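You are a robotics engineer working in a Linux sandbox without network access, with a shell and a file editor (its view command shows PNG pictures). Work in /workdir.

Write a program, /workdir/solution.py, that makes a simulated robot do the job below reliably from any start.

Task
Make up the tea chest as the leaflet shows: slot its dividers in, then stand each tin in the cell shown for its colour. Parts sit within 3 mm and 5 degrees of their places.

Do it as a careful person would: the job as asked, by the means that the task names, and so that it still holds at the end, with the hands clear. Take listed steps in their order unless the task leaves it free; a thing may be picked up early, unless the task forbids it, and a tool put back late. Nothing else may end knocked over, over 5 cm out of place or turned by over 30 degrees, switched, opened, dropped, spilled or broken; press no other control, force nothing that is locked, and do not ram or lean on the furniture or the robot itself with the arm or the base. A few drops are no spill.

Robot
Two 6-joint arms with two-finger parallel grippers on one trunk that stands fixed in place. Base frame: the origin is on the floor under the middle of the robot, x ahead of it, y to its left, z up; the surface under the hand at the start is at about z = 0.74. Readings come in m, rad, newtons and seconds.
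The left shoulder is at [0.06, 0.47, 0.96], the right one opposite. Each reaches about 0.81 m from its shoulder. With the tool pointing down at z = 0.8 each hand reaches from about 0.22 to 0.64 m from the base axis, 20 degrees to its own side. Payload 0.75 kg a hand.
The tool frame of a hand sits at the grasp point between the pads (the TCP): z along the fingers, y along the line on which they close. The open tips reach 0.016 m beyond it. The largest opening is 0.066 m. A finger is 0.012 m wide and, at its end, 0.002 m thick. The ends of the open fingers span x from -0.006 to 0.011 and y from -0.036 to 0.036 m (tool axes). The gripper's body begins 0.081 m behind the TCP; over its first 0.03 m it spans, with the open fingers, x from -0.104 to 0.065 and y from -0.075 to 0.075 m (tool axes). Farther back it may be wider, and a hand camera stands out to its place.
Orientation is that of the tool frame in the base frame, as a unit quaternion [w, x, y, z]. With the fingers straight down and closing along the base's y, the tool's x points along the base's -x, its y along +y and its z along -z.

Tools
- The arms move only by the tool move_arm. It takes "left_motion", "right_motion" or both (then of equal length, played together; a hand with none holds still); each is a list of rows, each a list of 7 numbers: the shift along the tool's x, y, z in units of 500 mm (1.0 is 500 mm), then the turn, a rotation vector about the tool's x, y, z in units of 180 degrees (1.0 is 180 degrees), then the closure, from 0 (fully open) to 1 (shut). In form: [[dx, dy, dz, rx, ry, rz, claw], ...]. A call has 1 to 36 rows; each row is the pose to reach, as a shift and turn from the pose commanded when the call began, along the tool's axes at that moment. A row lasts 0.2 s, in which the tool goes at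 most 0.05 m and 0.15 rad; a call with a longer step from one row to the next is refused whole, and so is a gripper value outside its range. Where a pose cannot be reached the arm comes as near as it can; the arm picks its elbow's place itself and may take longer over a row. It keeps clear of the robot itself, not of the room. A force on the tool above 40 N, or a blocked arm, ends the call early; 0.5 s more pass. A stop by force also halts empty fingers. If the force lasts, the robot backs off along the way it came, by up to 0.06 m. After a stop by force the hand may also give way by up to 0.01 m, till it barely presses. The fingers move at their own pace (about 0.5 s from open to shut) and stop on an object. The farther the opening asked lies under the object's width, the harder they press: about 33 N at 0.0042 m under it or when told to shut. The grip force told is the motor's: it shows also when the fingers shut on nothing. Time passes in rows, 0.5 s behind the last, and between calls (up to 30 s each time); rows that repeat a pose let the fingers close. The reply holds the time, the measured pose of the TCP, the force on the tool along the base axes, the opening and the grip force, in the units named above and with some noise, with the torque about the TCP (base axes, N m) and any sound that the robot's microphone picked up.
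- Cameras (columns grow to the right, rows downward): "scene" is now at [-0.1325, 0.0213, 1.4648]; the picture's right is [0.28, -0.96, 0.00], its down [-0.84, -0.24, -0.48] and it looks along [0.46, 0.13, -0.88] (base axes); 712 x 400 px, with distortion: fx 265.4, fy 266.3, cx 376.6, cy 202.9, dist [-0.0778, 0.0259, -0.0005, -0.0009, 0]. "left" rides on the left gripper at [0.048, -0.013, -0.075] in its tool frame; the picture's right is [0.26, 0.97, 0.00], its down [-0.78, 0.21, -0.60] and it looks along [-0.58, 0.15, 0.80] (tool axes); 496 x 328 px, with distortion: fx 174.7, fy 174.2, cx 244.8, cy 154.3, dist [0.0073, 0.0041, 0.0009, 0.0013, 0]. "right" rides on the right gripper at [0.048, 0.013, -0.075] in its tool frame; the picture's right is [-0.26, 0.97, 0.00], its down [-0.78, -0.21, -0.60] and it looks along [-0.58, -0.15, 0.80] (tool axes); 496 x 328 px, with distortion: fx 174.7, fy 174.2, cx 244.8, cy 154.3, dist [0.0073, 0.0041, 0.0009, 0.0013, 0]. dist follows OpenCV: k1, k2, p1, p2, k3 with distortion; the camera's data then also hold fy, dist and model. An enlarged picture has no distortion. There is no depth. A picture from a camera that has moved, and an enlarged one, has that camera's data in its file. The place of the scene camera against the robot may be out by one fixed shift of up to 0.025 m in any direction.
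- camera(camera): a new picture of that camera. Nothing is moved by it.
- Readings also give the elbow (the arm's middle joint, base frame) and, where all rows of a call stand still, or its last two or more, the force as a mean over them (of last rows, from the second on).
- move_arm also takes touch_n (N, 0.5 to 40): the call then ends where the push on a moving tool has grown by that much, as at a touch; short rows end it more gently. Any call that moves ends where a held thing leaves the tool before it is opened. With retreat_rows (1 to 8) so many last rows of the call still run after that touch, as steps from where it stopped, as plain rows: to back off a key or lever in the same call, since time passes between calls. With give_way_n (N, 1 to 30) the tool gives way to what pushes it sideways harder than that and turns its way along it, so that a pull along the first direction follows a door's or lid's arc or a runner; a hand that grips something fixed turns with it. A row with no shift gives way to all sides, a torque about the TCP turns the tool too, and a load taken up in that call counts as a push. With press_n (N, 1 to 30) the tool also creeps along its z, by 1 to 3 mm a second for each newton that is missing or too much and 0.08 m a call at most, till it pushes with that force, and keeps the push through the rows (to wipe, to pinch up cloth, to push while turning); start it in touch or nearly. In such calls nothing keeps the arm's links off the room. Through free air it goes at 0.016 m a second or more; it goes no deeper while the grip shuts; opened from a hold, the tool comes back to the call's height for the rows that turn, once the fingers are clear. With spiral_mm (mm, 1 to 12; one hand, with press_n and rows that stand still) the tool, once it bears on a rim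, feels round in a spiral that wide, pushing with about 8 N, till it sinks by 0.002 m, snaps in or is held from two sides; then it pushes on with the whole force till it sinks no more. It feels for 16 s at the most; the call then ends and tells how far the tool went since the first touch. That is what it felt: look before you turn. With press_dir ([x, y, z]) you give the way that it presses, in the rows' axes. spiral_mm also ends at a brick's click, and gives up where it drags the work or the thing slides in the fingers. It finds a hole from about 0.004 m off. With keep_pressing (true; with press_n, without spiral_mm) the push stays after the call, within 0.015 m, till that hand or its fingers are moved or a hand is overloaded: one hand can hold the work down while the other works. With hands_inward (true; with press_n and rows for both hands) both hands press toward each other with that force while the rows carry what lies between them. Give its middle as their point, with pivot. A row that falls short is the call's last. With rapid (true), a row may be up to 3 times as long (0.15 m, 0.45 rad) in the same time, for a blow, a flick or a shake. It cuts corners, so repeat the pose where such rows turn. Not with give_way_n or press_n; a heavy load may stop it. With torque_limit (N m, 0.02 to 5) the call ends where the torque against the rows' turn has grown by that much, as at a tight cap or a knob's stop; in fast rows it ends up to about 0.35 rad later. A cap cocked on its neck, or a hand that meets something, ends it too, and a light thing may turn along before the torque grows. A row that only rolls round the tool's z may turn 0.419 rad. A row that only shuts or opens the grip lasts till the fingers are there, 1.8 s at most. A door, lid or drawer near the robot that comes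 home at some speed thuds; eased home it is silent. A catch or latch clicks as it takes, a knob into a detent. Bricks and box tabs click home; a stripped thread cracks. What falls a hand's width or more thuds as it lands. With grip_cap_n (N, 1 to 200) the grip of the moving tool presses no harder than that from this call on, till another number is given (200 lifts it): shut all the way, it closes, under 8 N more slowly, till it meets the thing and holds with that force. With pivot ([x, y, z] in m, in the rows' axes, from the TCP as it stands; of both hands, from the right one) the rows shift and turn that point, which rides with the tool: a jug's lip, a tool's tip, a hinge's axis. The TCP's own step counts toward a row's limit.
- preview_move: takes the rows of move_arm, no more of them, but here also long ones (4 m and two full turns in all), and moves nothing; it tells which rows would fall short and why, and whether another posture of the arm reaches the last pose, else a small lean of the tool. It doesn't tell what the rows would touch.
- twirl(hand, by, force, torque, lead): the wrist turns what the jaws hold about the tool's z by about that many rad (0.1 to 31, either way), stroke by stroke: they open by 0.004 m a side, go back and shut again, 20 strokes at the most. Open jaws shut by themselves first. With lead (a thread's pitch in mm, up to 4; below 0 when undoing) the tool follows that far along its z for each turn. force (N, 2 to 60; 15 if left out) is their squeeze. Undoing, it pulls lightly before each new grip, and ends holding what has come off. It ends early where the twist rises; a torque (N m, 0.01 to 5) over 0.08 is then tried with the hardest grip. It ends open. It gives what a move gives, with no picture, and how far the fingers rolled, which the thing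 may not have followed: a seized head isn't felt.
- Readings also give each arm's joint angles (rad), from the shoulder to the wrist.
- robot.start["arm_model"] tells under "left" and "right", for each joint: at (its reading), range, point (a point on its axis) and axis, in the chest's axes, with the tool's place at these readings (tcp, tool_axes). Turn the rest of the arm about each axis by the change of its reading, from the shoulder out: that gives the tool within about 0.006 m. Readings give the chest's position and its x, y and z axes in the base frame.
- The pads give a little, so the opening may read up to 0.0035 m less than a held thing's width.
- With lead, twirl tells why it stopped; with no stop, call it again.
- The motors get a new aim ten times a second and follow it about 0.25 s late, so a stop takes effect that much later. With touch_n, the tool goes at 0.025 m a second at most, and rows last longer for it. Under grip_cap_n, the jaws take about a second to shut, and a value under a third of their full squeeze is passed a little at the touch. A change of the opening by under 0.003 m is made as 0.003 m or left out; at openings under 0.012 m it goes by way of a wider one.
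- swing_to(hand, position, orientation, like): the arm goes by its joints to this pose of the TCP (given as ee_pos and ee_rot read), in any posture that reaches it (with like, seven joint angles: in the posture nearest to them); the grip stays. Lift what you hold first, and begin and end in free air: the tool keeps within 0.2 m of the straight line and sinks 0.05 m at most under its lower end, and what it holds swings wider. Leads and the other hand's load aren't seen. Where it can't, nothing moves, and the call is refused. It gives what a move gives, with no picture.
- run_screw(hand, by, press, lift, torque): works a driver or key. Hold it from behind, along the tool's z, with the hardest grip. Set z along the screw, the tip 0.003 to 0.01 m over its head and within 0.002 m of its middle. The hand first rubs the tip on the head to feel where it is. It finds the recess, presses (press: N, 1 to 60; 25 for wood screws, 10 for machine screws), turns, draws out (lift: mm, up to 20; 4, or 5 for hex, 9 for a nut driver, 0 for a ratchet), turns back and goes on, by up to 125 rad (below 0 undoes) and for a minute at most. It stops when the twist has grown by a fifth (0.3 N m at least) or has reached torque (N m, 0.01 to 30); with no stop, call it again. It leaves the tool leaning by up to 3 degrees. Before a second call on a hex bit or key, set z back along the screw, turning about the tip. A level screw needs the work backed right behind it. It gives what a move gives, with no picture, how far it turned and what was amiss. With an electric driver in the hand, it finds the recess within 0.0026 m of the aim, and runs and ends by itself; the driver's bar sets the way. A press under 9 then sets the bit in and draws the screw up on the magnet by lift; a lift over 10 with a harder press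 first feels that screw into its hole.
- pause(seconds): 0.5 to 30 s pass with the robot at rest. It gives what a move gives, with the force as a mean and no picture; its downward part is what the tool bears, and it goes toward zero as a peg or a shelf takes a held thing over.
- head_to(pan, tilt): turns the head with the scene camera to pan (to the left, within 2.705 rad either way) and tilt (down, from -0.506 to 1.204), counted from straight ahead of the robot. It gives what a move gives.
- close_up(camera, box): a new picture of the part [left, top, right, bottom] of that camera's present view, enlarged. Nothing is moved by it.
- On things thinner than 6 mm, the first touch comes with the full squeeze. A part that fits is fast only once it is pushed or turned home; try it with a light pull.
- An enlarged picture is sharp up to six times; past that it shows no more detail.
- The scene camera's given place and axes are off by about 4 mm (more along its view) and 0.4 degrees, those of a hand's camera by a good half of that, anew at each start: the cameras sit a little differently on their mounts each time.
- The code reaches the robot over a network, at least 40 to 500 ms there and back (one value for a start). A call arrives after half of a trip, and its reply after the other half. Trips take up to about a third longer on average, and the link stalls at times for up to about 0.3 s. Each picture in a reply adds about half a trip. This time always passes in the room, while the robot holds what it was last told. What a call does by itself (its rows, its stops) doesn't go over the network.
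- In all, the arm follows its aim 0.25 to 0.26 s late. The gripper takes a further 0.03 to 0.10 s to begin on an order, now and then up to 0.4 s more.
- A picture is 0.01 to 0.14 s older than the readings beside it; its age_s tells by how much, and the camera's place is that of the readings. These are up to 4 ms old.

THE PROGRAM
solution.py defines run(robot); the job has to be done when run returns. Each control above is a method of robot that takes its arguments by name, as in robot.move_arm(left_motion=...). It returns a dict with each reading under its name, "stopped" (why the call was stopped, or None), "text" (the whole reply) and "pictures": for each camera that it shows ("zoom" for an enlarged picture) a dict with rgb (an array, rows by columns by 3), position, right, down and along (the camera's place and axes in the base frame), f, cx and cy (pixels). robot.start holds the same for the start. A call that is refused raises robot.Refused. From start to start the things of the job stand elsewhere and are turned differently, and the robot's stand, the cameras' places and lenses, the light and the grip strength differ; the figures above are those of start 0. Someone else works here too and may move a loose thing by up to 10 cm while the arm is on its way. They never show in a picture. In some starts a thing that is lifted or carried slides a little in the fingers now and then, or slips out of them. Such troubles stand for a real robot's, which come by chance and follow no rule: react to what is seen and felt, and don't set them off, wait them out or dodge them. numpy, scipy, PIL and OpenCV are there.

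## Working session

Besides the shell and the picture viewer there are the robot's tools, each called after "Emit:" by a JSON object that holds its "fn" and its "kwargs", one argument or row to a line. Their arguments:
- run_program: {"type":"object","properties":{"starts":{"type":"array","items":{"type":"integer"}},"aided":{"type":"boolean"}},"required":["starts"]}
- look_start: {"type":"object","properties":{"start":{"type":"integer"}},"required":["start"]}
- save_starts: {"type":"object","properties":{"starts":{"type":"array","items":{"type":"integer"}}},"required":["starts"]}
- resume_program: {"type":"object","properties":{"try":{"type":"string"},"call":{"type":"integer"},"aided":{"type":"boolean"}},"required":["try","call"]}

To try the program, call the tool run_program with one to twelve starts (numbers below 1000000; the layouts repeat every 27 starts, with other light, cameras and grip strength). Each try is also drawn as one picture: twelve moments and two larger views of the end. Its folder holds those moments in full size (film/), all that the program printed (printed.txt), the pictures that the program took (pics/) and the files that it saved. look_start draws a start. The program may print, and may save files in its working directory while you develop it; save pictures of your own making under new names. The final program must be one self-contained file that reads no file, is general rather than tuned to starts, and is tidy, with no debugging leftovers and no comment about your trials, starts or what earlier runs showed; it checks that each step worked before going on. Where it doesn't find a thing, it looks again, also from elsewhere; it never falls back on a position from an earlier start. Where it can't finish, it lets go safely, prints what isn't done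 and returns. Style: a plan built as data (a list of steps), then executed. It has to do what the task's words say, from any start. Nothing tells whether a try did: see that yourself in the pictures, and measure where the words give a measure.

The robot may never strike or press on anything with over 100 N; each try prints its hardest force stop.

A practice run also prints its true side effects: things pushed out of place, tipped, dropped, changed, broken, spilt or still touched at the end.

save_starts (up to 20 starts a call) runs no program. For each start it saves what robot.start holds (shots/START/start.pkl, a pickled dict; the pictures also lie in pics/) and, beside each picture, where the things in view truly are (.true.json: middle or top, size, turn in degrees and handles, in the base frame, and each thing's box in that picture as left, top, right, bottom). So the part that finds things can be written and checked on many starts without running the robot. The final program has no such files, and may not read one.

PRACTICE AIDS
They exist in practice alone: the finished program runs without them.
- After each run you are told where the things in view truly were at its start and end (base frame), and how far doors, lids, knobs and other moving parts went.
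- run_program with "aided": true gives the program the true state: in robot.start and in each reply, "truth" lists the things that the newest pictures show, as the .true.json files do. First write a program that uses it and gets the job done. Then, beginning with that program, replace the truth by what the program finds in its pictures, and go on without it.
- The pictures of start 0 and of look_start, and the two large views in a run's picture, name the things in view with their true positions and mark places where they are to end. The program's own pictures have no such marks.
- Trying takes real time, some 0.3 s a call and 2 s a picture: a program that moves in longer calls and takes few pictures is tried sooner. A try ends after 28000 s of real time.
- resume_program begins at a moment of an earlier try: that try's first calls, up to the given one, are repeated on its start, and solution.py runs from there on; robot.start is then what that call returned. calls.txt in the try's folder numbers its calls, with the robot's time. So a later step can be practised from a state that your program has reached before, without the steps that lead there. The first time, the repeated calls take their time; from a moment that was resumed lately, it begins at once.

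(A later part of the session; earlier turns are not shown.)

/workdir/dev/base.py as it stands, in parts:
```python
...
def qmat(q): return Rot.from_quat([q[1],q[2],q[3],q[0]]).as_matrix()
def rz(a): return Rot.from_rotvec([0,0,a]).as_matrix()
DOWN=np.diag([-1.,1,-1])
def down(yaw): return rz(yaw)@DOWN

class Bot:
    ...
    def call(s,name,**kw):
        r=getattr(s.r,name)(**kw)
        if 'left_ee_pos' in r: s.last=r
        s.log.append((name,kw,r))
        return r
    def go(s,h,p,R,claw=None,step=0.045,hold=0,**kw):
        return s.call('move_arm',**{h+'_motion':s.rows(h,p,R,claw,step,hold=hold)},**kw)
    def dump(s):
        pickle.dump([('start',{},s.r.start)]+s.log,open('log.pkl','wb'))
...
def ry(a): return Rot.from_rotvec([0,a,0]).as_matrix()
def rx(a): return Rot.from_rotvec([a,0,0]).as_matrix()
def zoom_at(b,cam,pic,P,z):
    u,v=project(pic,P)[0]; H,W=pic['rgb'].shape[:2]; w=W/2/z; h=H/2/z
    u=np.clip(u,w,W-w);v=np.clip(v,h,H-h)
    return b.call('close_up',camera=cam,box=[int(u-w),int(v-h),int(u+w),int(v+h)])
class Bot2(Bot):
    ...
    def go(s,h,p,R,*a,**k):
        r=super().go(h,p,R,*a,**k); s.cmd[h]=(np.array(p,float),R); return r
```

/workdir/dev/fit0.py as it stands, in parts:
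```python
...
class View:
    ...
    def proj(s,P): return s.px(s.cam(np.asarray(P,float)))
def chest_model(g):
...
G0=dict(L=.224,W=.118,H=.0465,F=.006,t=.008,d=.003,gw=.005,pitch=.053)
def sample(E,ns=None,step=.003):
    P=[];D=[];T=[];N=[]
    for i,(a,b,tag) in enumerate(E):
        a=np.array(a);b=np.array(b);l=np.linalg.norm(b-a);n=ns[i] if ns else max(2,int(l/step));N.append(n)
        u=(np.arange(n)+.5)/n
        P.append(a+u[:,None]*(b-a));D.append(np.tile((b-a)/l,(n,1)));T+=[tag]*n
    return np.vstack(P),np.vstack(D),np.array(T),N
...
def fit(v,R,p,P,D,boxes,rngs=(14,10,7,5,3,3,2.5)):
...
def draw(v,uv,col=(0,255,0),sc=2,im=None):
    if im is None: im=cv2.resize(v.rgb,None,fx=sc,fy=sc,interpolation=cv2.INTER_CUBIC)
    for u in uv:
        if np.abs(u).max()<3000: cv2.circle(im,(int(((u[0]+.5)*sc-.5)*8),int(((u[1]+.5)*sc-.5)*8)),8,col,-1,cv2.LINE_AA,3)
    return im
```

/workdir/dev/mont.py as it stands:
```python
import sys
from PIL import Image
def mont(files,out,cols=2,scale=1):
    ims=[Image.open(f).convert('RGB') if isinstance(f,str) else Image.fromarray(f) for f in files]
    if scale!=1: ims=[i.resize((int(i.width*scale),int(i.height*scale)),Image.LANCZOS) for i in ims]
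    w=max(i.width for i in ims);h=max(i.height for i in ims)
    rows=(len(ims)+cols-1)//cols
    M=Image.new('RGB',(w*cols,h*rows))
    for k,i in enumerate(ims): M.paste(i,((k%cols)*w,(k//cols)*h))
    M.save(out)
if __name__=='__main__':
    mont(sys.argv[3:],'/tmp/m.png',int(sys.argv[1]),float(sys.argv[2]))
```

Emit:
{"fn": "run_program", "kwargs": {
  "starts": [2],
  "aided": true
}}

```text
start 2: the program ran to its end; ended at 35 s after 35 calls; force stops 0; side effects: chest long is still touched; chest long does not stay where it was left; picture: runs/007_start2/film.png
truly, at the start (base frame, m): bamboo tea chest middle [0.457, 0.156, 0.763], turned -89.0 degrees; long divider middle [0.555, 0.416, 0.766], turned -95.0 degrees; short divider middle [0.447, 0.425, 0.766], turned -95.0 degrees; short divider middle [0.483, 0.422, 0.766], turned -95.0 degrees; short divider middle [0.519, 0.419, 0.766], turned -95.0 degrees; green tea tin middle [0.614, 0.093, 0.773], turned 137.0 degrees; yellow tea tin middle [0.468, -0.102, 0.773], turned -39.0 degrees; red tea tin middle [0.304, -0.343, 0.773], turned 166.0 degrees; cream tea tin middle [0.524, -0.012, 0.773], turned -176.0 degrees; blue tea tin middle [0.6, 0.21, 0.773], turned 63.0 degrees; black tea tin middle [0.336, -0.073, 0.773], turned -80.0 degrees; orange tea tin middle [0.573, -0.169, 0.773], turned -25.0 degrees; purple tea tin middle [0.38, -0.158, 0.773], turned 89.0 degrees; divider stand middle [0.501, 0.421, 0.749], turned -95.0 degrees
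truly, at the end (base frame, m): bamboo tea chest middle [0.457, 0.156, 0.763], turned -89.0 degrees; long divider middle [0.458, 0.158, 0.82], turned -89.0 degrees; short divider middle [0.44, 0.426, 0.766], turned -95.0 degrees; short divider middle [0.476, 0.423, 0.766], turned -95.0 degrees; short divider middle [0.512, 0.42, 0.766], turned -95.0 degrees; green tea tin middle [0.614, 0.093, 0.773], turned 137.0 degrees; yellow tea tin middle [0.468, -0.102, 0.773], turned -39.0 degrees; red tea tin middle [0.304, -0.343, 0.773], turned 166.0 degrees; cream tea tin middle [0.524, -0.012, 0.773], turned -176.0 degrees; blue tea tin middle [0.6, 0.21, 0.773], turned 63.0 degrees; black tea tin middle [0.336, -0.073, 0.773], turned -80.0 degrees; orange tea tin middle [0.573, -0.169, 0.773], turned -25.0 degrees; purple tea tin middle [0.38, -0.158, 0.773], turned 89.0 degrees; divider stand middle [0.494, 0.421, 0.749], turned -95.0 degrees; leaflet middle [0.787, 0.087, 0.873], turned -96.0 degrees; black roller middle [0.31, -0.76, 0.752], turned -90.0 degrees
time_s: 27.6
left_ee_pos: [0.5554, 0.4105, 0.7886]
left_ee_rot: [0.005, 0.715, 0.699, -0.003]
left_wrist_force: [-0.5, 0.2, 4.5]
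left_mean force: [0.04, 0.2, 3.47]
left_torque: [0.12, 0.02, 0.02]
left_opening: 0.0031
left_finger_force: 33.3
left_joint angles: [0.115, 0.721, 0.0, 1.403, 0.014, 1.014, -1.487]
left_elbow: [0.301, 0.442, 1.1458]
right_ee_pos: [0.248, -0.55, 1.074]
right_ee_rot: [-0.002, 0.0, 1.0, 0.012]
right_wrist_force: [-0.3, 1.0, -0.5]
right_mean force: [-0.45, 1.05, -0.64]
right_torque: [-0.03, -0.03, -0.06]
right_opening: 0.0659
right_finger_force: 0.0
right_joint angles: [-0.422, -0.503, 0.0, 2.0, 0.021, 1.658, -0.422]
right_elbow: [-0.024, -0.4318, 1.2519]
left joints allow a turn about the tool's z of: [1.571, -4.538]
chest position: [-0.0001, -0.0001, 0.9599]
chest axes: [[1.0, 0.0, 0.0001], [0.0, 1.0, 0.0001], [-0.0001, -0.0001, 1.0]]
head pan, tilt: [0.199, 0.902]
time_s: 30.0
left_ee_pos: [0.548, 0.4114, 0.871]
left_ee_rot: [-0.009, 0.716, 0.698, -0.015]
left_wrist_force: [-0.7, 0.3, -3.8]
left_torque: [-0.06, -0.06, -0.07]
left_opening: 0.0031
left_finger_force: 32.9
left_joint angles: [0.115, 0.593, 0.0, 1.335, 0.012, 1.248, -1.487]
left_elbow: [0.276, 0.4449, 1.1761]
right_ee_pos: [0.248, -0.55, 1.0741]
right_ee_rot: [-0.002, 0.0, 1.0, 0.012]
right_wrist_force: [-0.4, -0.3, 0.2]
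right_torque: [0.01, -0.01, -0.05]
right_opening: 0.0659
right_finger_force: 0.0
right_joint angles: [-0.422, -0.503, 0.0, 2.0, 0.021, 1.658, -0.422]
right_elbow: [-0.024, -0.4318, 1.2519]
left joints allow a turn about the tool's z of: [1.571, -4.538]
chest position: [0.0, -0.0001, 0.9599]
chest axes: [[1.0, 0.0, 0.0], [0.0, 1.0, 0.0], [0.0, 0.0, 1.0]]
head pan, tilt: [0.199, 0.902]
```

```bash
cd /workdir; d=$(ls -d runs/* | tail -1); grep -E "left_(opening|finger|wrist|ee)" $d/printed.txt; python3 dev/mont.py 3 1.3 $(ls $d/pics/*zoom.png | head -6); cp /tmp/m.png /tmp/m1.png; python3 dev/mont.py 3 1.2 $(ls $d/pics/*left.png | tail -6) ; cp /tmp/m.png /tmp/m2.png;  ls $d/pics/*zoom.png
```

```text
left_ee_pos: [0.5554, 0.4105, 0.7886]
left_ee_rot: [0.005, 0.715, 0.699, -0.003]
left_wrist_force: [-0.5, 0.2, 4.5]
left_opening: 0.0031
left_finger_force: 33.3
left_ee_pos: [0.548, 0.4114, 0.871]
left_ee_rot: [-0.009, 0.716, 0.698, -0.015]
left_wrist_force: [-0.7, 0.3, -3.8]
left_opening: 0.0031
left_finger_force: 32.9
runs/007_start2/pics/007_zoom.png
runs/007_start2/pics/010_zoom.png
runs/007_start2/pics/014_zoom.png
runs/007_start2/pics/018_zoom.png
runs/007_start2/pics/023_zoom.png
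runs/007_start2/pics/038_zoom.png
runs/007_start2/pics/040_zoom.png
```

View /tmp/m1.png

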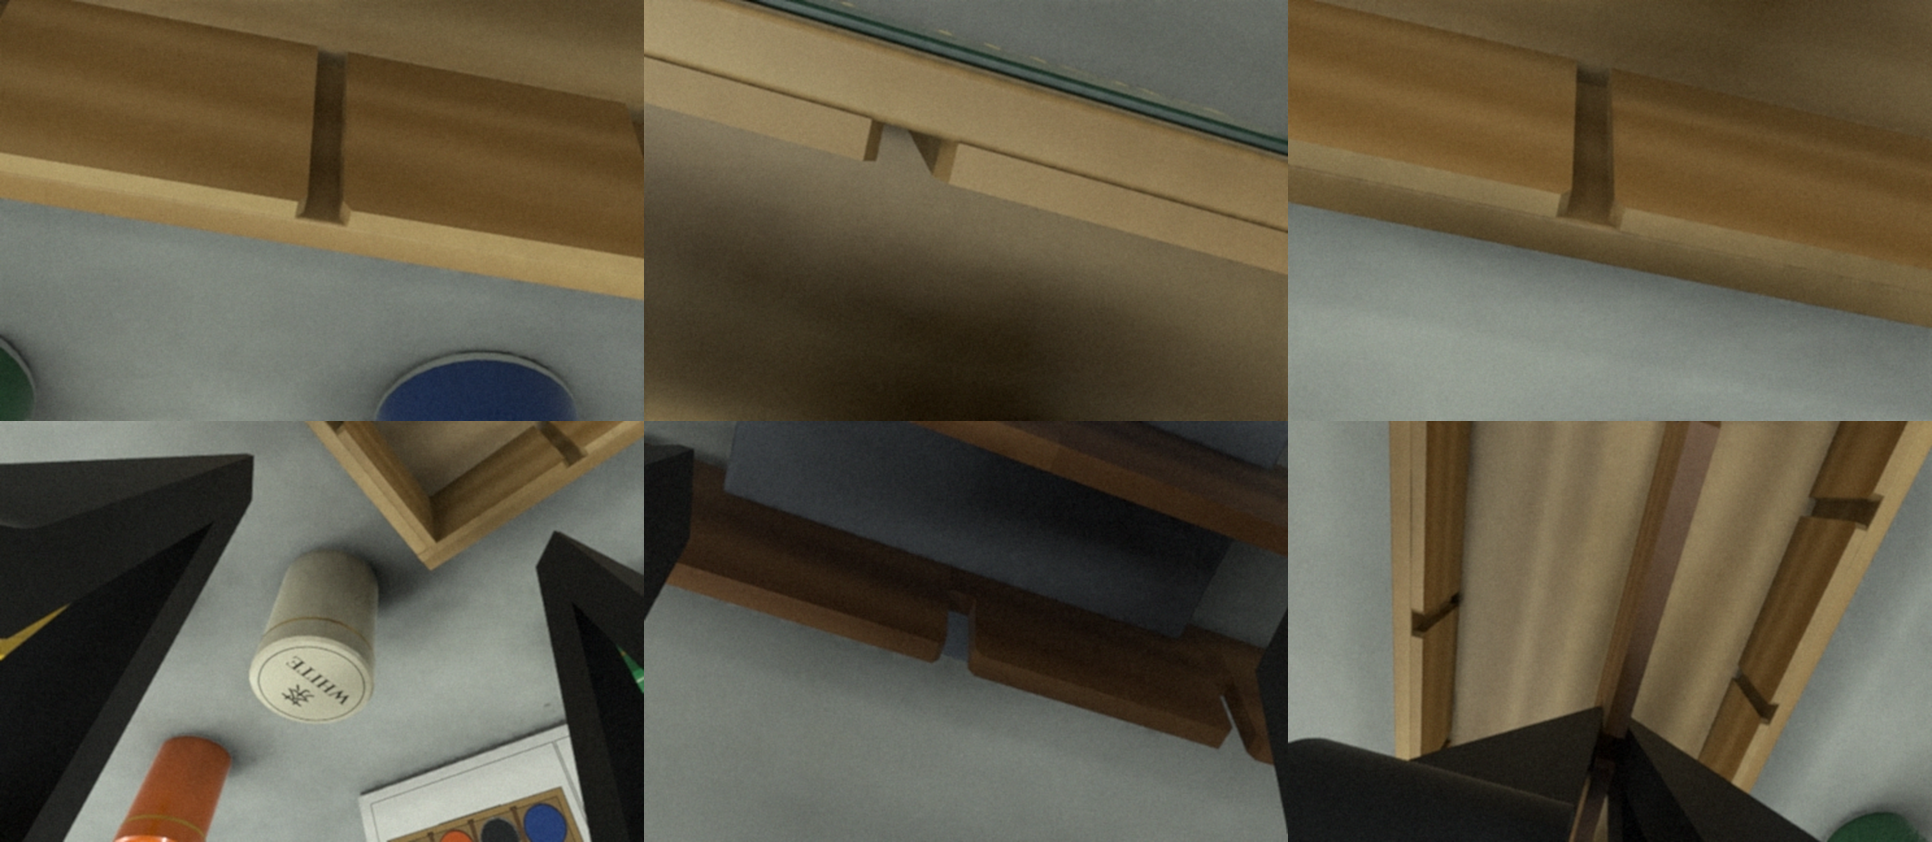

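View /tmp/m2.png

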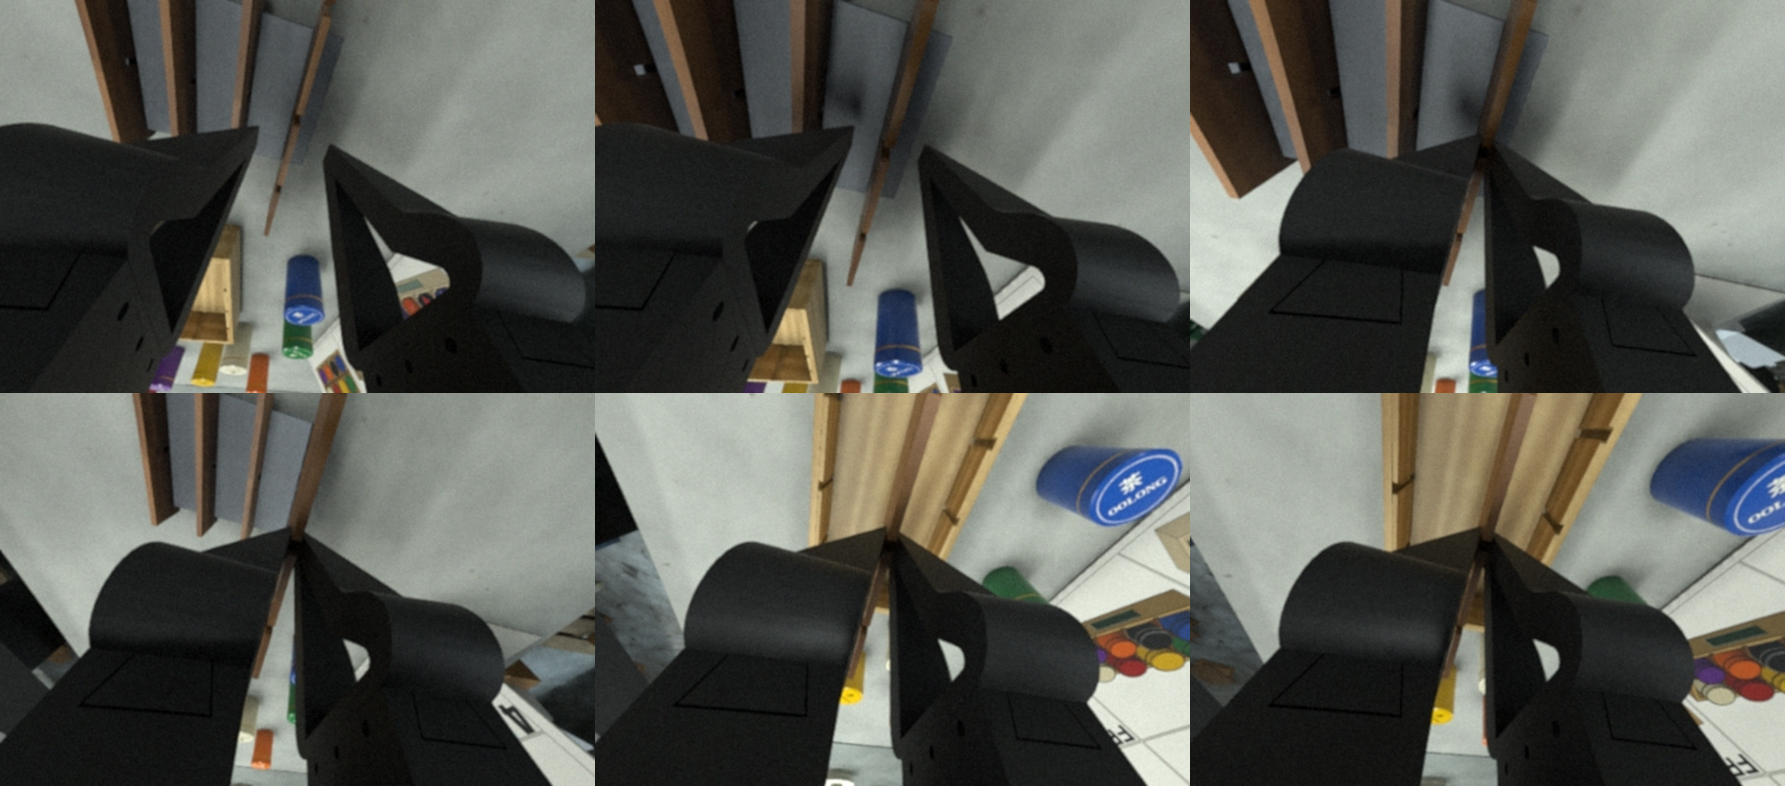

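```bash
cd /workdir; cat > /tmp/a.py <<'E'
import pickle,sys,glob
sys.path.insert(0,'dev')
from base import *
from fit0 import *
import fit0
from scipy.optimize import least_squares
np.set_printoptions(precision=2,suppress=True,linewidth=200)
L=pickle.load(open('runs/006_start2/log.pkl','rb'));res=pickle.load(open('/tmp/res.pkl','rb'))
for mode in['log','lin','gam']:
  G=dict(G0);G['Hl']=.046
  def model(G):
    E,B=chest_model(G)
    E=[((a[0],a[1],G['Hl']),(b[0],b[1],G['Hl']),t) if t=='in' else (a,b,t) for a,b,t in E]
    return E,B
  E,B=model(G);P,D,T,N=sample(E,step=.0015)
  V=[];k=-1
  for n,kw,r in L:
    if n=='camera': k+=1
    if n=='close_up':
        v=View(r['pictures']['zoom']);
        g=cv2.GaussianBlur(v.rgb.astype(np.float32),(0,0),0.7)
        if mode=='lin': v.img=np.log(62)+(g-42)/150
        if mode=='gam': v.img=np.log(62)+((g/255)**2.2-.019)*2.5
        V.append([v,*res[k]])
  keys='W H Hl F t d gw pitch'.split()
  for it in range(3):
    E,B=model(G);P,D,T,_=sample(E,N)
    obs=[]
    for o in V:
        R,p,i=fit(o[0],o[1],o[2],P,D,B,(5,3,3));o[1]=R;o[2]=p;obs.append(i)
    def f(x):
        g=dict(G);g.update({k:x[j]/1000 for j,k in enumerate(keys)})
        P=sample(model(g)[0],N)[0];out=[]
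        for j,(o,i) in enumerate(zip(V,obs)):
            y=x[len(keys)+6*j:][:6]
            W=P[i['ok']]@(Rot.from_rotvec(y[3:]/1000).as_matrix()@o[1]).T+o[2]+y[:3]/1000
            out.append(((i['tgt']-o[0].proj(W))*i['n']).sum(1))
        return np.concatenate(out)
    s=least_squares(f,np.r_[[G[k]*1000 for k in keys],np.zeros(6*len(V))],loss='cauchy',f_scale=.3,max_nfev=15)
    G.update({k:s.x[j]/1000 for j,k in enumerate(keys)})
  print(mode,{k:round(G[k]*1000,2) for k in G},np.median(np.abs(s.fun)),s.cost/len(s.fun))
E
time python3 /tmp/a.py;  python3 dev/mont.py 2 1.5 runs/007_start2/pics/040_zoom.png runs/007_start2/pics/010_zoom.png; cat runs/007_start2/pics/010_zoom.json
```

```text
log {'L': 224.0, 'W': np.float64(118.08), 'H': np.float64(46.15), 'F': np.float64(6.6), 't': np.float64(7.94), 'd': np.float64(2.99), 'gw': np.float64(4.64), 'pitch': np.float64(53.04), 'Hl': np.float64(46.14)} 0.18190497800562866 0.032126550415264445
lin {'L': 224.0, 'W': np.float64(117.92), 'H': np.float64(46.78), 'F': np.float64(6.89), 't': np.float64(7.86), 'd': np.float64(3.08), 'gw': np.float64(4.76), 'pitch': np.float64(52.99), 'Hl': np.float64(46.84)} 0.15278395432538036 0.02720720732830408
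gam {'L': 224.0, 'W': np.float64(117.76), 'H': np.float64(47.51), 'F': np.float64(7.25), 't': np.float64(7.75), 'd': np.float64(3.18), 'gw': np.float64(4.94), 'pitch': np.float64(52.98), 'Hl': np.float64(47.68)} 0.1542225935124193 0.026848231178314256
{"position": [0.3932, 0.1403, 0.8927], "right": [-0.3164, 0.9485, 0.0129], "down": [0.7681, 0.2482, 0.5902], "along": [0.5567, 0.1968, -0.8071], "f": 859.5, "cx": 171.2, "cy": 606.5, "age_s": 0.026}
real	0m32.026s
user	0m49.132s
sys	0m0.328s
```

View /tmp/m.png

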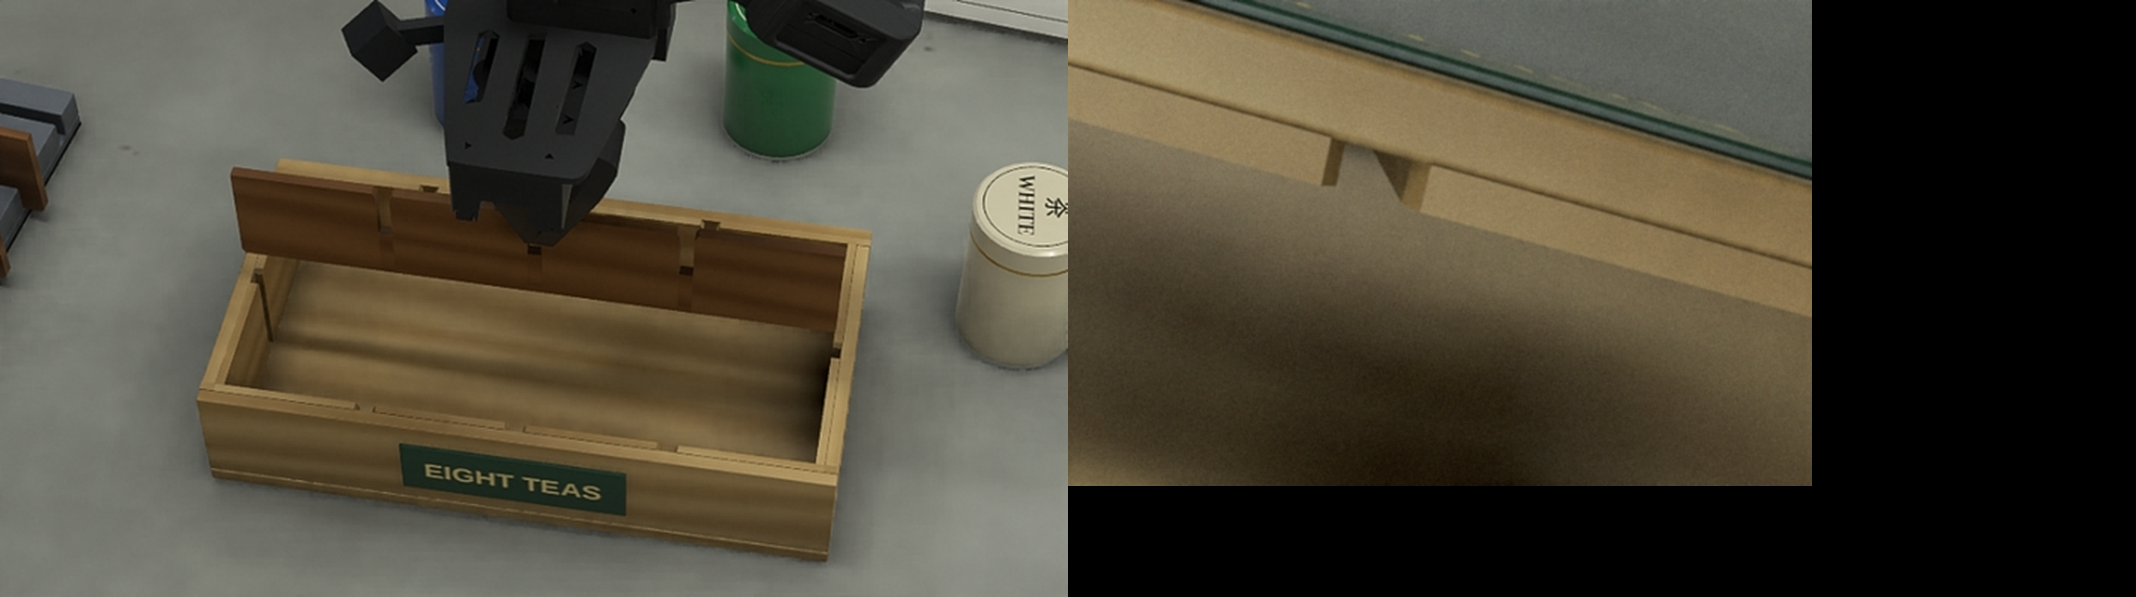

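```bash
cd /workdir
cat > dev/e5.py <<'E'
def run(robot):
    b=Bot2(robot)
    T={t['name']:t for t in robot.start['truth']}
    r=b.go('right',[0.25,-0.55,1.08],down(0.0))
    t=T['bamboo tea chest'];c=np.array(t['centre']);c[2]=.74;cy=np.radians(t['yaw']);Rc=rz(cy)
    rng=np.random.default_rng(1)
    b.go('left',[c[0]-0.06,c[1]+.04,1.0],down(0.0))
    def look(h):
        pic=b.call('camera',camera=h)['pictures'][h]
        zoom_at(b,h,pic,c+[0,0,.03],1.6)
    for k in range(14):
        yaw=rng.uniform(-2.6,1.); tilt=rng.uniform(-.1,.5)*(abs(yaw+.8)<.9); 
        R=rz(yaw)@ry(-tilt)@rx(rng.uniform(-.1,.1))@DOWN
        p=c+[0,0,rng.uniform(.13,.19)]+rz(yaw)@[-.1*tilt,0,0]+rng.uniform(-.02,.02,3)*[1,1,0]
        b.go('left',p,R,hold=1); look('left')
        if k<3:
            for s in(1,-1):
                b.go('left',p+[0,0,.01],Rot.from_rotvec(s*np.array([.06,.06,.06])).as_matrix()@R,hold=1)
                b.go('left',p,R,hold=1); look('left')
    # drag the chest by its near wall
    n=Rc@[0,1,0]; n*=np.sign(n@(np.array([.06,.47,0])-c))
    g=c+n*.055; yaw=cy if np.cos(cy+.8)>0 else cy-np.pi*np.sign(cy+.8)
    b.go('left',g+[0,0,.12],down(yaw),claw=.4,hold=1)
    b.go('left',g+[0,0,.042],down(yaw),step=.02,hold=1)
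    r=b.go('left',g+[0,0,.042],down(yaw),claw=1,hold=4);print(r['text'])
    b.call('camera',camera='left')
    b.go('left',g+[-.07,.04,.046],down(yaw+.6),step=.01,hold=1)
    b.call('camera',camera='left')
    b.go('left',g+[-.07,.04,.046],down(yaw+.6),claw=.4,hold=3)
    b.go('left',g+[-.07,.04,.2],down(yaw+.6),step=.02,hold=1)
    b.call('camera',camera='left')
    b.dump()
E
cat dev/base.py dev/e5.py > solution.py
```

```text
(no output)
```

Emit:
{"fn": "run_program", "kwargs": {
  "starts": [15,16],
  "aided": true
}}

```text
start 15: the program ran to its end; ended at 68 s after 77 calls; force stops 0; side effects: none; picture: runs/008_start15/film.png
truly, at the start (base frame, m): bamboo tea chest middle [0.401, 0.143, 0.763], turned -101.0 degrees; long divider middle [0.552, 0.352, 0.766], turned -81.0 degrees; short divider middle [0.445, 0.335, 0.766], turned -81.0 degrees; short divider middle [0.48, 0.341, 0.766], turned -81.0 degrees; short divider middle [0.516, 0.346, 0.766], turned -81.0 degrees; green tea tin middle [0.468, -0.281, 0.773], turned 122.0 degrees; yellow tea tin middle [0.367, -0.157, 0.773], turned 103.0 degrees; red tea tin middle [0.601, 0.039, 0.773], turned 179.0 degrees; cream tea tin middle [0.302, -0.058, 0.773], turned -83.0 degrees; blue tea tin middle [0.469, -0.15, 0.773], turned -36.0 degrees; black tea tin middle [0.635, -0.221, 0.773], turned 150.0 degrees; orange tea tin middle [0.49, -0.062, 0.773], turned 10.0 degrees; purple tea tin middle [0.383, -0.271, 0.773], turned 16.0 degrees; divider stand middle [0.498, 0.344, 0.749], turned -81.0 degrees
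truly, at the end (base frame, m): bamboo tea chest middle [0.325, 0.222, 0.763], turned -59.0 degrees; long divider middle [0.552, 0.352, 0.766], turned -81.0 degrees; short divider middle [0.445, 0.335, 0.766], turned -81.0 degrees; short divider middle [0.48, 0.341, 0.766], turned -81.0 degrees; short divider middle [0.516, 0.346, 0.766], turned -81.0 degrees; green tea tin middle [0.468, -0.281, 0.773], turned 122.0 degrees; yellow tea tin middle [0.367, -0.157, 0.773], turned 103.0 degrees; red tea tin middle [0.601, 0.039, 0.773], turned 179.0 degrees; cream tea tin middle [0.302, -0.058, 0.773], turned -83.0 degrees; blue tea tin middle [0.469, -0.15, 0.773], turned -36.0 degrees; black tea tin middle [0.635, -0.221, 0.773], turned 150.0 degrees; orange tea tin middle [0.49, -0.062, 0.773], turned 10.0 degrees; purple tea tin middle [0.383, -0.271, 0.773], turned 16.0 degrees; divider stand middle [0.498, 0.344, 0.749], turned -81.0 degrees; black roller middle [0.31, -0.76, 0.752], turned -90.0 degrees; rusty roller middle [0.41, -0.77, 0.752], turned -90.0 degrees
time_s: 61.3
left_ee_pos: [0.3508, 0.1502, 0.7863]
left_ee_rot: [0.006, 0.773, 0.634, 0.002]
left_wrist_force: [1.0, 0.0, 5.8]
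left_mean force: [0.68, -0.49, 4.4]
left_torque: [0.04, 0.19, -0.25]
left_opening: 0.0099
left_finger_force: 28.4
left_joint angles: [0.834, 0.545, 0.0, 1.758, -0.003, 0.827, -0.93]
left_elbow: [0.199, 0.317, 1.186]
right_ee_pos: [0.2472, -0.5512, 1.076]
right_ee_rot: [0.001, 0.002, 1.0, 0.014]
right_wrist_force: [0.2, 0.7, 1.1]
right_mean force: [-0.07, 0.45, 0.2]
right_torque: [-0.01, -0.02, -0.04]
right_opening: 0.066
right_finger_force: 0.2
right_joint angles: [-0.435, -0.504, 0.0, 1.995, 0.026, 1.663, -0.429]
right_elbow: [-0.0242, -0.4311, 1.251]
left joints allow a turn about the tool's z of: [2.094, -3.84]
chest position: [0.0002, -0.0002, 0.96]
chest axes: [[1.0, 0.0, 0.0001], [0.0, 1.0, 0.0], [-0.0001, 0.0, 1.0]]
head pan, tilt: [-0.009, 0.834]

start 16: the program ran to its end; ended at 75 s after 77 calls; force stops 0; side effects: none; picture: runs/008_start16/film.png
truly, at the start (base frame, m): bamboo tea chest middle [0.347, 0.047, 0.763], turned -92.0 degrees; long divider middle [0.498, 0.326, 0.766], turned -102.0 degrees; short divider middle [0.393, 0.348, 0.766], turned -102.0 degrees; short divider middle [0.428, 0.341, 0.766], turned -102.0 degrees; short divider middle [0.463, 0.333, 0.766], turned -102.0 degrees; green tea tin middle [0.501, -0.143, 0.773], turned 152.0 degrees; yellow tea tin middle [0.276, -0.193, 0.773], turned 22.0 degrees; red tea tin middle [0.678, -0.239, 0.773], turned -7.0 degrees; cream tea tin middle [0.407, -0.165, 0.773], turned -55.0 degrees; blue tea tin middle [0.563, -0.013, 0.773], turned -4.0 degrees; black tea tin middle [0.49, 0.12, 0.773], turned -107.0 degrees; orange tea tin middle [0.524, -0.396, 0.773], turned 66.0 degrees; purple tea tin middle [0.354, -0.328, 0.773], turned -140.0 degrees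; divider stand middle [0.446, 0.337, 0.749], turned -102.0 degrees
truly, at the end (base frame, m): bamboo tea chest middle [0.278, 0.11, 0.763], turned -62.0 degrees; long divider middle [0.498, 0.326, 0.766], turned -102.0 degrees; short divider middle [0.393, 0.348, 0.766], turned -102.0 degrees; short divider middle [0.428, 0.341, 0.766], turned -102.0 degrees; short divider middle [0.463, 0.333, 0.766], turned -102.0 degrees; green tea tin middle [0.501, -0.143, 0.773], turned 152.0 degrees; yellow tea tin middle [0.276, -0.193, 0.773], turned 22.0 degrees; red tea tin middle [0.678, -0.239, 0.773], turned -7.0 degrees; cream tea tin middle [0.407, -0.165, 0.773], turned -55.0 degrees; blue tea tin middle [0.563, -0.013, 0.773], turned -4.0 degrees; black tea tin middle [0.49, 0.12, 0.773], turned -107.0 degrees; orange tea tin middle [0.524, -0.396, 0.773], turned 66.0 degrees; purple tea tin middle [0.354, -0.328, 0.773], turned -140.0 degrees; divider stand middle [0.446, 0.337, 0.749], turned -102.0 degrees; black roller middle [0.31, -0.81, 0.752], turned -90.0 degrees
time_s: 66.8
left_ee_pos: [0.2947, 0.0479, 0.7865]
left_ee_rot: [0.004, 0.719, 0.695, 0.0]
left_wrist_force: [0.1, 1.9, 2.9]
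left_mean force: [-0.29, 1.34, 3.29]
left_torque: [0.02, 0.06, -0.08]
left_opening: 0.0089
left_finger_force: 26.9
left_joint angles: [1.065, 0.677, 0.0, 1.496, -0.002, 0.962, -0.541]
left_elbow: [0.1741, 0.2649, 1.1558]
right_ee_pos: [0.2497, -0.5505, 1.0788]
right_ee_rot: [0.003, 0.002, 1.0, 0.01]
right_wrist_force: [0.8, -0.1, 1.3]
right_mean force: [0.47, -0.06, 0.19]
right_torque: [-0.01, -0.04, 0.0]
right_opening: 0.0659
right_finger_force: 0.0
right_joint angles: [-0.421, -0.503, 0.0, 1.983, 0.019, 1.665, -0.415]
right_elbow: [-0.0239, -0.432, 1.252]
left joints allow a turn about the tool's z of: [2.443, -3.491]
chest position: [-0.0002, 0.0001, 0.9599]
chest axes: [[1.0, 0.0, 0.0], [0.0, 1.0, 0.0], [0.0, 0.0, 1.0]]
head pan, tilt: [0.07, 0.901]
```

```bash
cd /workdir
cat > dev/e6.py <<'E'
def run(robot):
    b=Bot2(robot)
    b.go('right',[0.25,-0.55,1.08],down(0.0))
    b.call('head_to',pan=0.3,tilt=0.6)
    pic=b.call('camera',camera='scene')['pictures']['scene']
    p=np.array([.33,.15,1.15]); d=p-pic['position']; d/=np.linalg.norm(d)
    y=np.cross([0,0,1],d);y/=np.linalg.norm(y); x=-d; R=np.c_[x,y,np.cross(x,y)]
    for a in(0,np.pi/2):
        b.go('left',p,R@rz(a),hold=1,claw=0)
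        zoom_at(b,'scene',pic,p-R[:,2]*.06,3.2)
    b.go('left',[.25,.35,.9],down(.6),hold=1)
    for c in(0,.3,.6,.94):
        b.go('left',[.25,.35,.9],down(.6),hold=3,claw=c)
        b.call('camera',camera='left')
    b.dump()
E
cat dev/base.py dev/e6.py > solution.py
```

```text
(no output)
```

Emit:
{"fn": "run_program", "kwargs": {
  "starts": [14]
}}

```text
start 14: the program ran to its end; ended at 19 s after 16 calls; force stops 0; side effects: none; picture: runs/009_start14/film.png
truly, at the start (base frame, m): bamboo tea chest middle [0.319, -0.071, 0.763], turned -89.0 degrees; long divider middle [0.36, 0.17, 0.766], turned -80.0 degrees; short divider middle [0.253, 0.151, 0.766], turned -80.0 degrees; short divider middle [0.289, 0.157, 0.766], turned -80.0 degrees; short divider middle [0.324, 0.163, 0.766], turned -80.0 degrees; green tea tin middle [0.533, 0.109, 0.773], turned 41.0 degrees; yellow tea tin middle [0.444, -0.472, 0.773], turned 172.0 degrees; red tea tin middle [0.454, 0.005, 0.773], turned 60.0 degrees; cream tea tin middle [0.296, -0.242, 0.773], turned -117.0 degrees; blue tea tin middle [0.59, -0.291, 0.773], turned 13.0 degrees; black tea tin middle [0.448, -0.078, 0.773], turned -150.0 degrees; orange tea tin middle [0.346, -0.324, 0.773], turned -177.0 degrees; purple tea tin middle [0.278, -0.456, 0.773], turned -113.0 degrees; divider stand middle [0.306, 0.16, 0.749], turned -80.0 degrees; leaflet middle [0.705, 0.137, 0.873], turned -96.0 degrees
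truly, at the end (base frame, m): bamboo tea chest middle [0.319, -0.071, 0.763], turned -89.0 degrees; long divider middle [0.36, 0.17, 0.766], turned -80.0 degrees; short divider middle [0.253, 0.151, 0.766], turned -80.0 degrees; short divider middle [0.289, 0.157, 0.766], turned -80.0 degrees; short divider middle [0.324, 0.163, 0.766], turned -80.0 degrees; green tea tin middle [0.533, 0.109, 0.773], turned 41.0 degrees; yellow tea tin middle [0.444, -0.472, 0.773], turned 172.0 degrees; red tea tin middle [0.454, 0.005, 0.773], turned 60.0 degrees; cream tea tin middle [0.296, -0.242, 0.773], turned -117.0 degrees; blue tea tin middle [0.59, -0.291, 0.773], turned 13.0 degrees; black tea tin middle [0.448, -0.078, 0.773], turned -150.0 degrees; orange tea tin middle [0.346, -0.324, 0.773], turned -177.0 degrees; purple tea tin middle [0.278, -0.456, 0.773], turned -113.0 degrees; divider stand middle [0.306, 0.16, 0.749], turned -80.0 degrees; leaflet middle [0.705, 0.137, 0.873], turned -96.0 degrees
```

```bash
cd /workdir; cat > /tmp/a.py <<'E'
import pickle,sys,glob
sys.path.insert(0,'dev')
from base import *
from fit0 import *
from mont import mont
L=pickle.load(open(sorted(glob.glob('runs/*/log.pkl'))[-1],'rb'))
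ims=[];ims2=[]
for n,kw,r in L:
    if n=='move_arm': last=r
    if n=='close_up':
        v=View(r['pictures']['zoom']); p=np.array(last['left_ee_pos']);R=qmat(last['left_ee_rot'])
        im=(255*(cv2.resize(v.rgb,None,fx=2,fy=2)/255)**.55).astype(np.uint8)
        ax=1 if not ims else 0
        pts=[p+R[:,ax]*a+R[:,2]*z for a in np.arange(-.12,.121,.02) for z in np.arange(-.14,.021,.02)]
        draw(v,v.proj(pts),im=im); draw(v,v.proj([p]),im=im,col=(255,0,0)); ims.append(im[:,250:1200])
    if n=='camera' and 'left' in r['pictures']:
        print(last['left_opening']); ims2.append((255*(r['pictures']['left']['rgb']/255)**.6).astype(np.uint8))
mont(ims,'/tmp/m1.png',2);mont(ims2,'/tmp/m2.png',2,1.5)
E
python3 /tmp/a.py
```

```text
0.0659
0.0459
0.0259
0.0041
```

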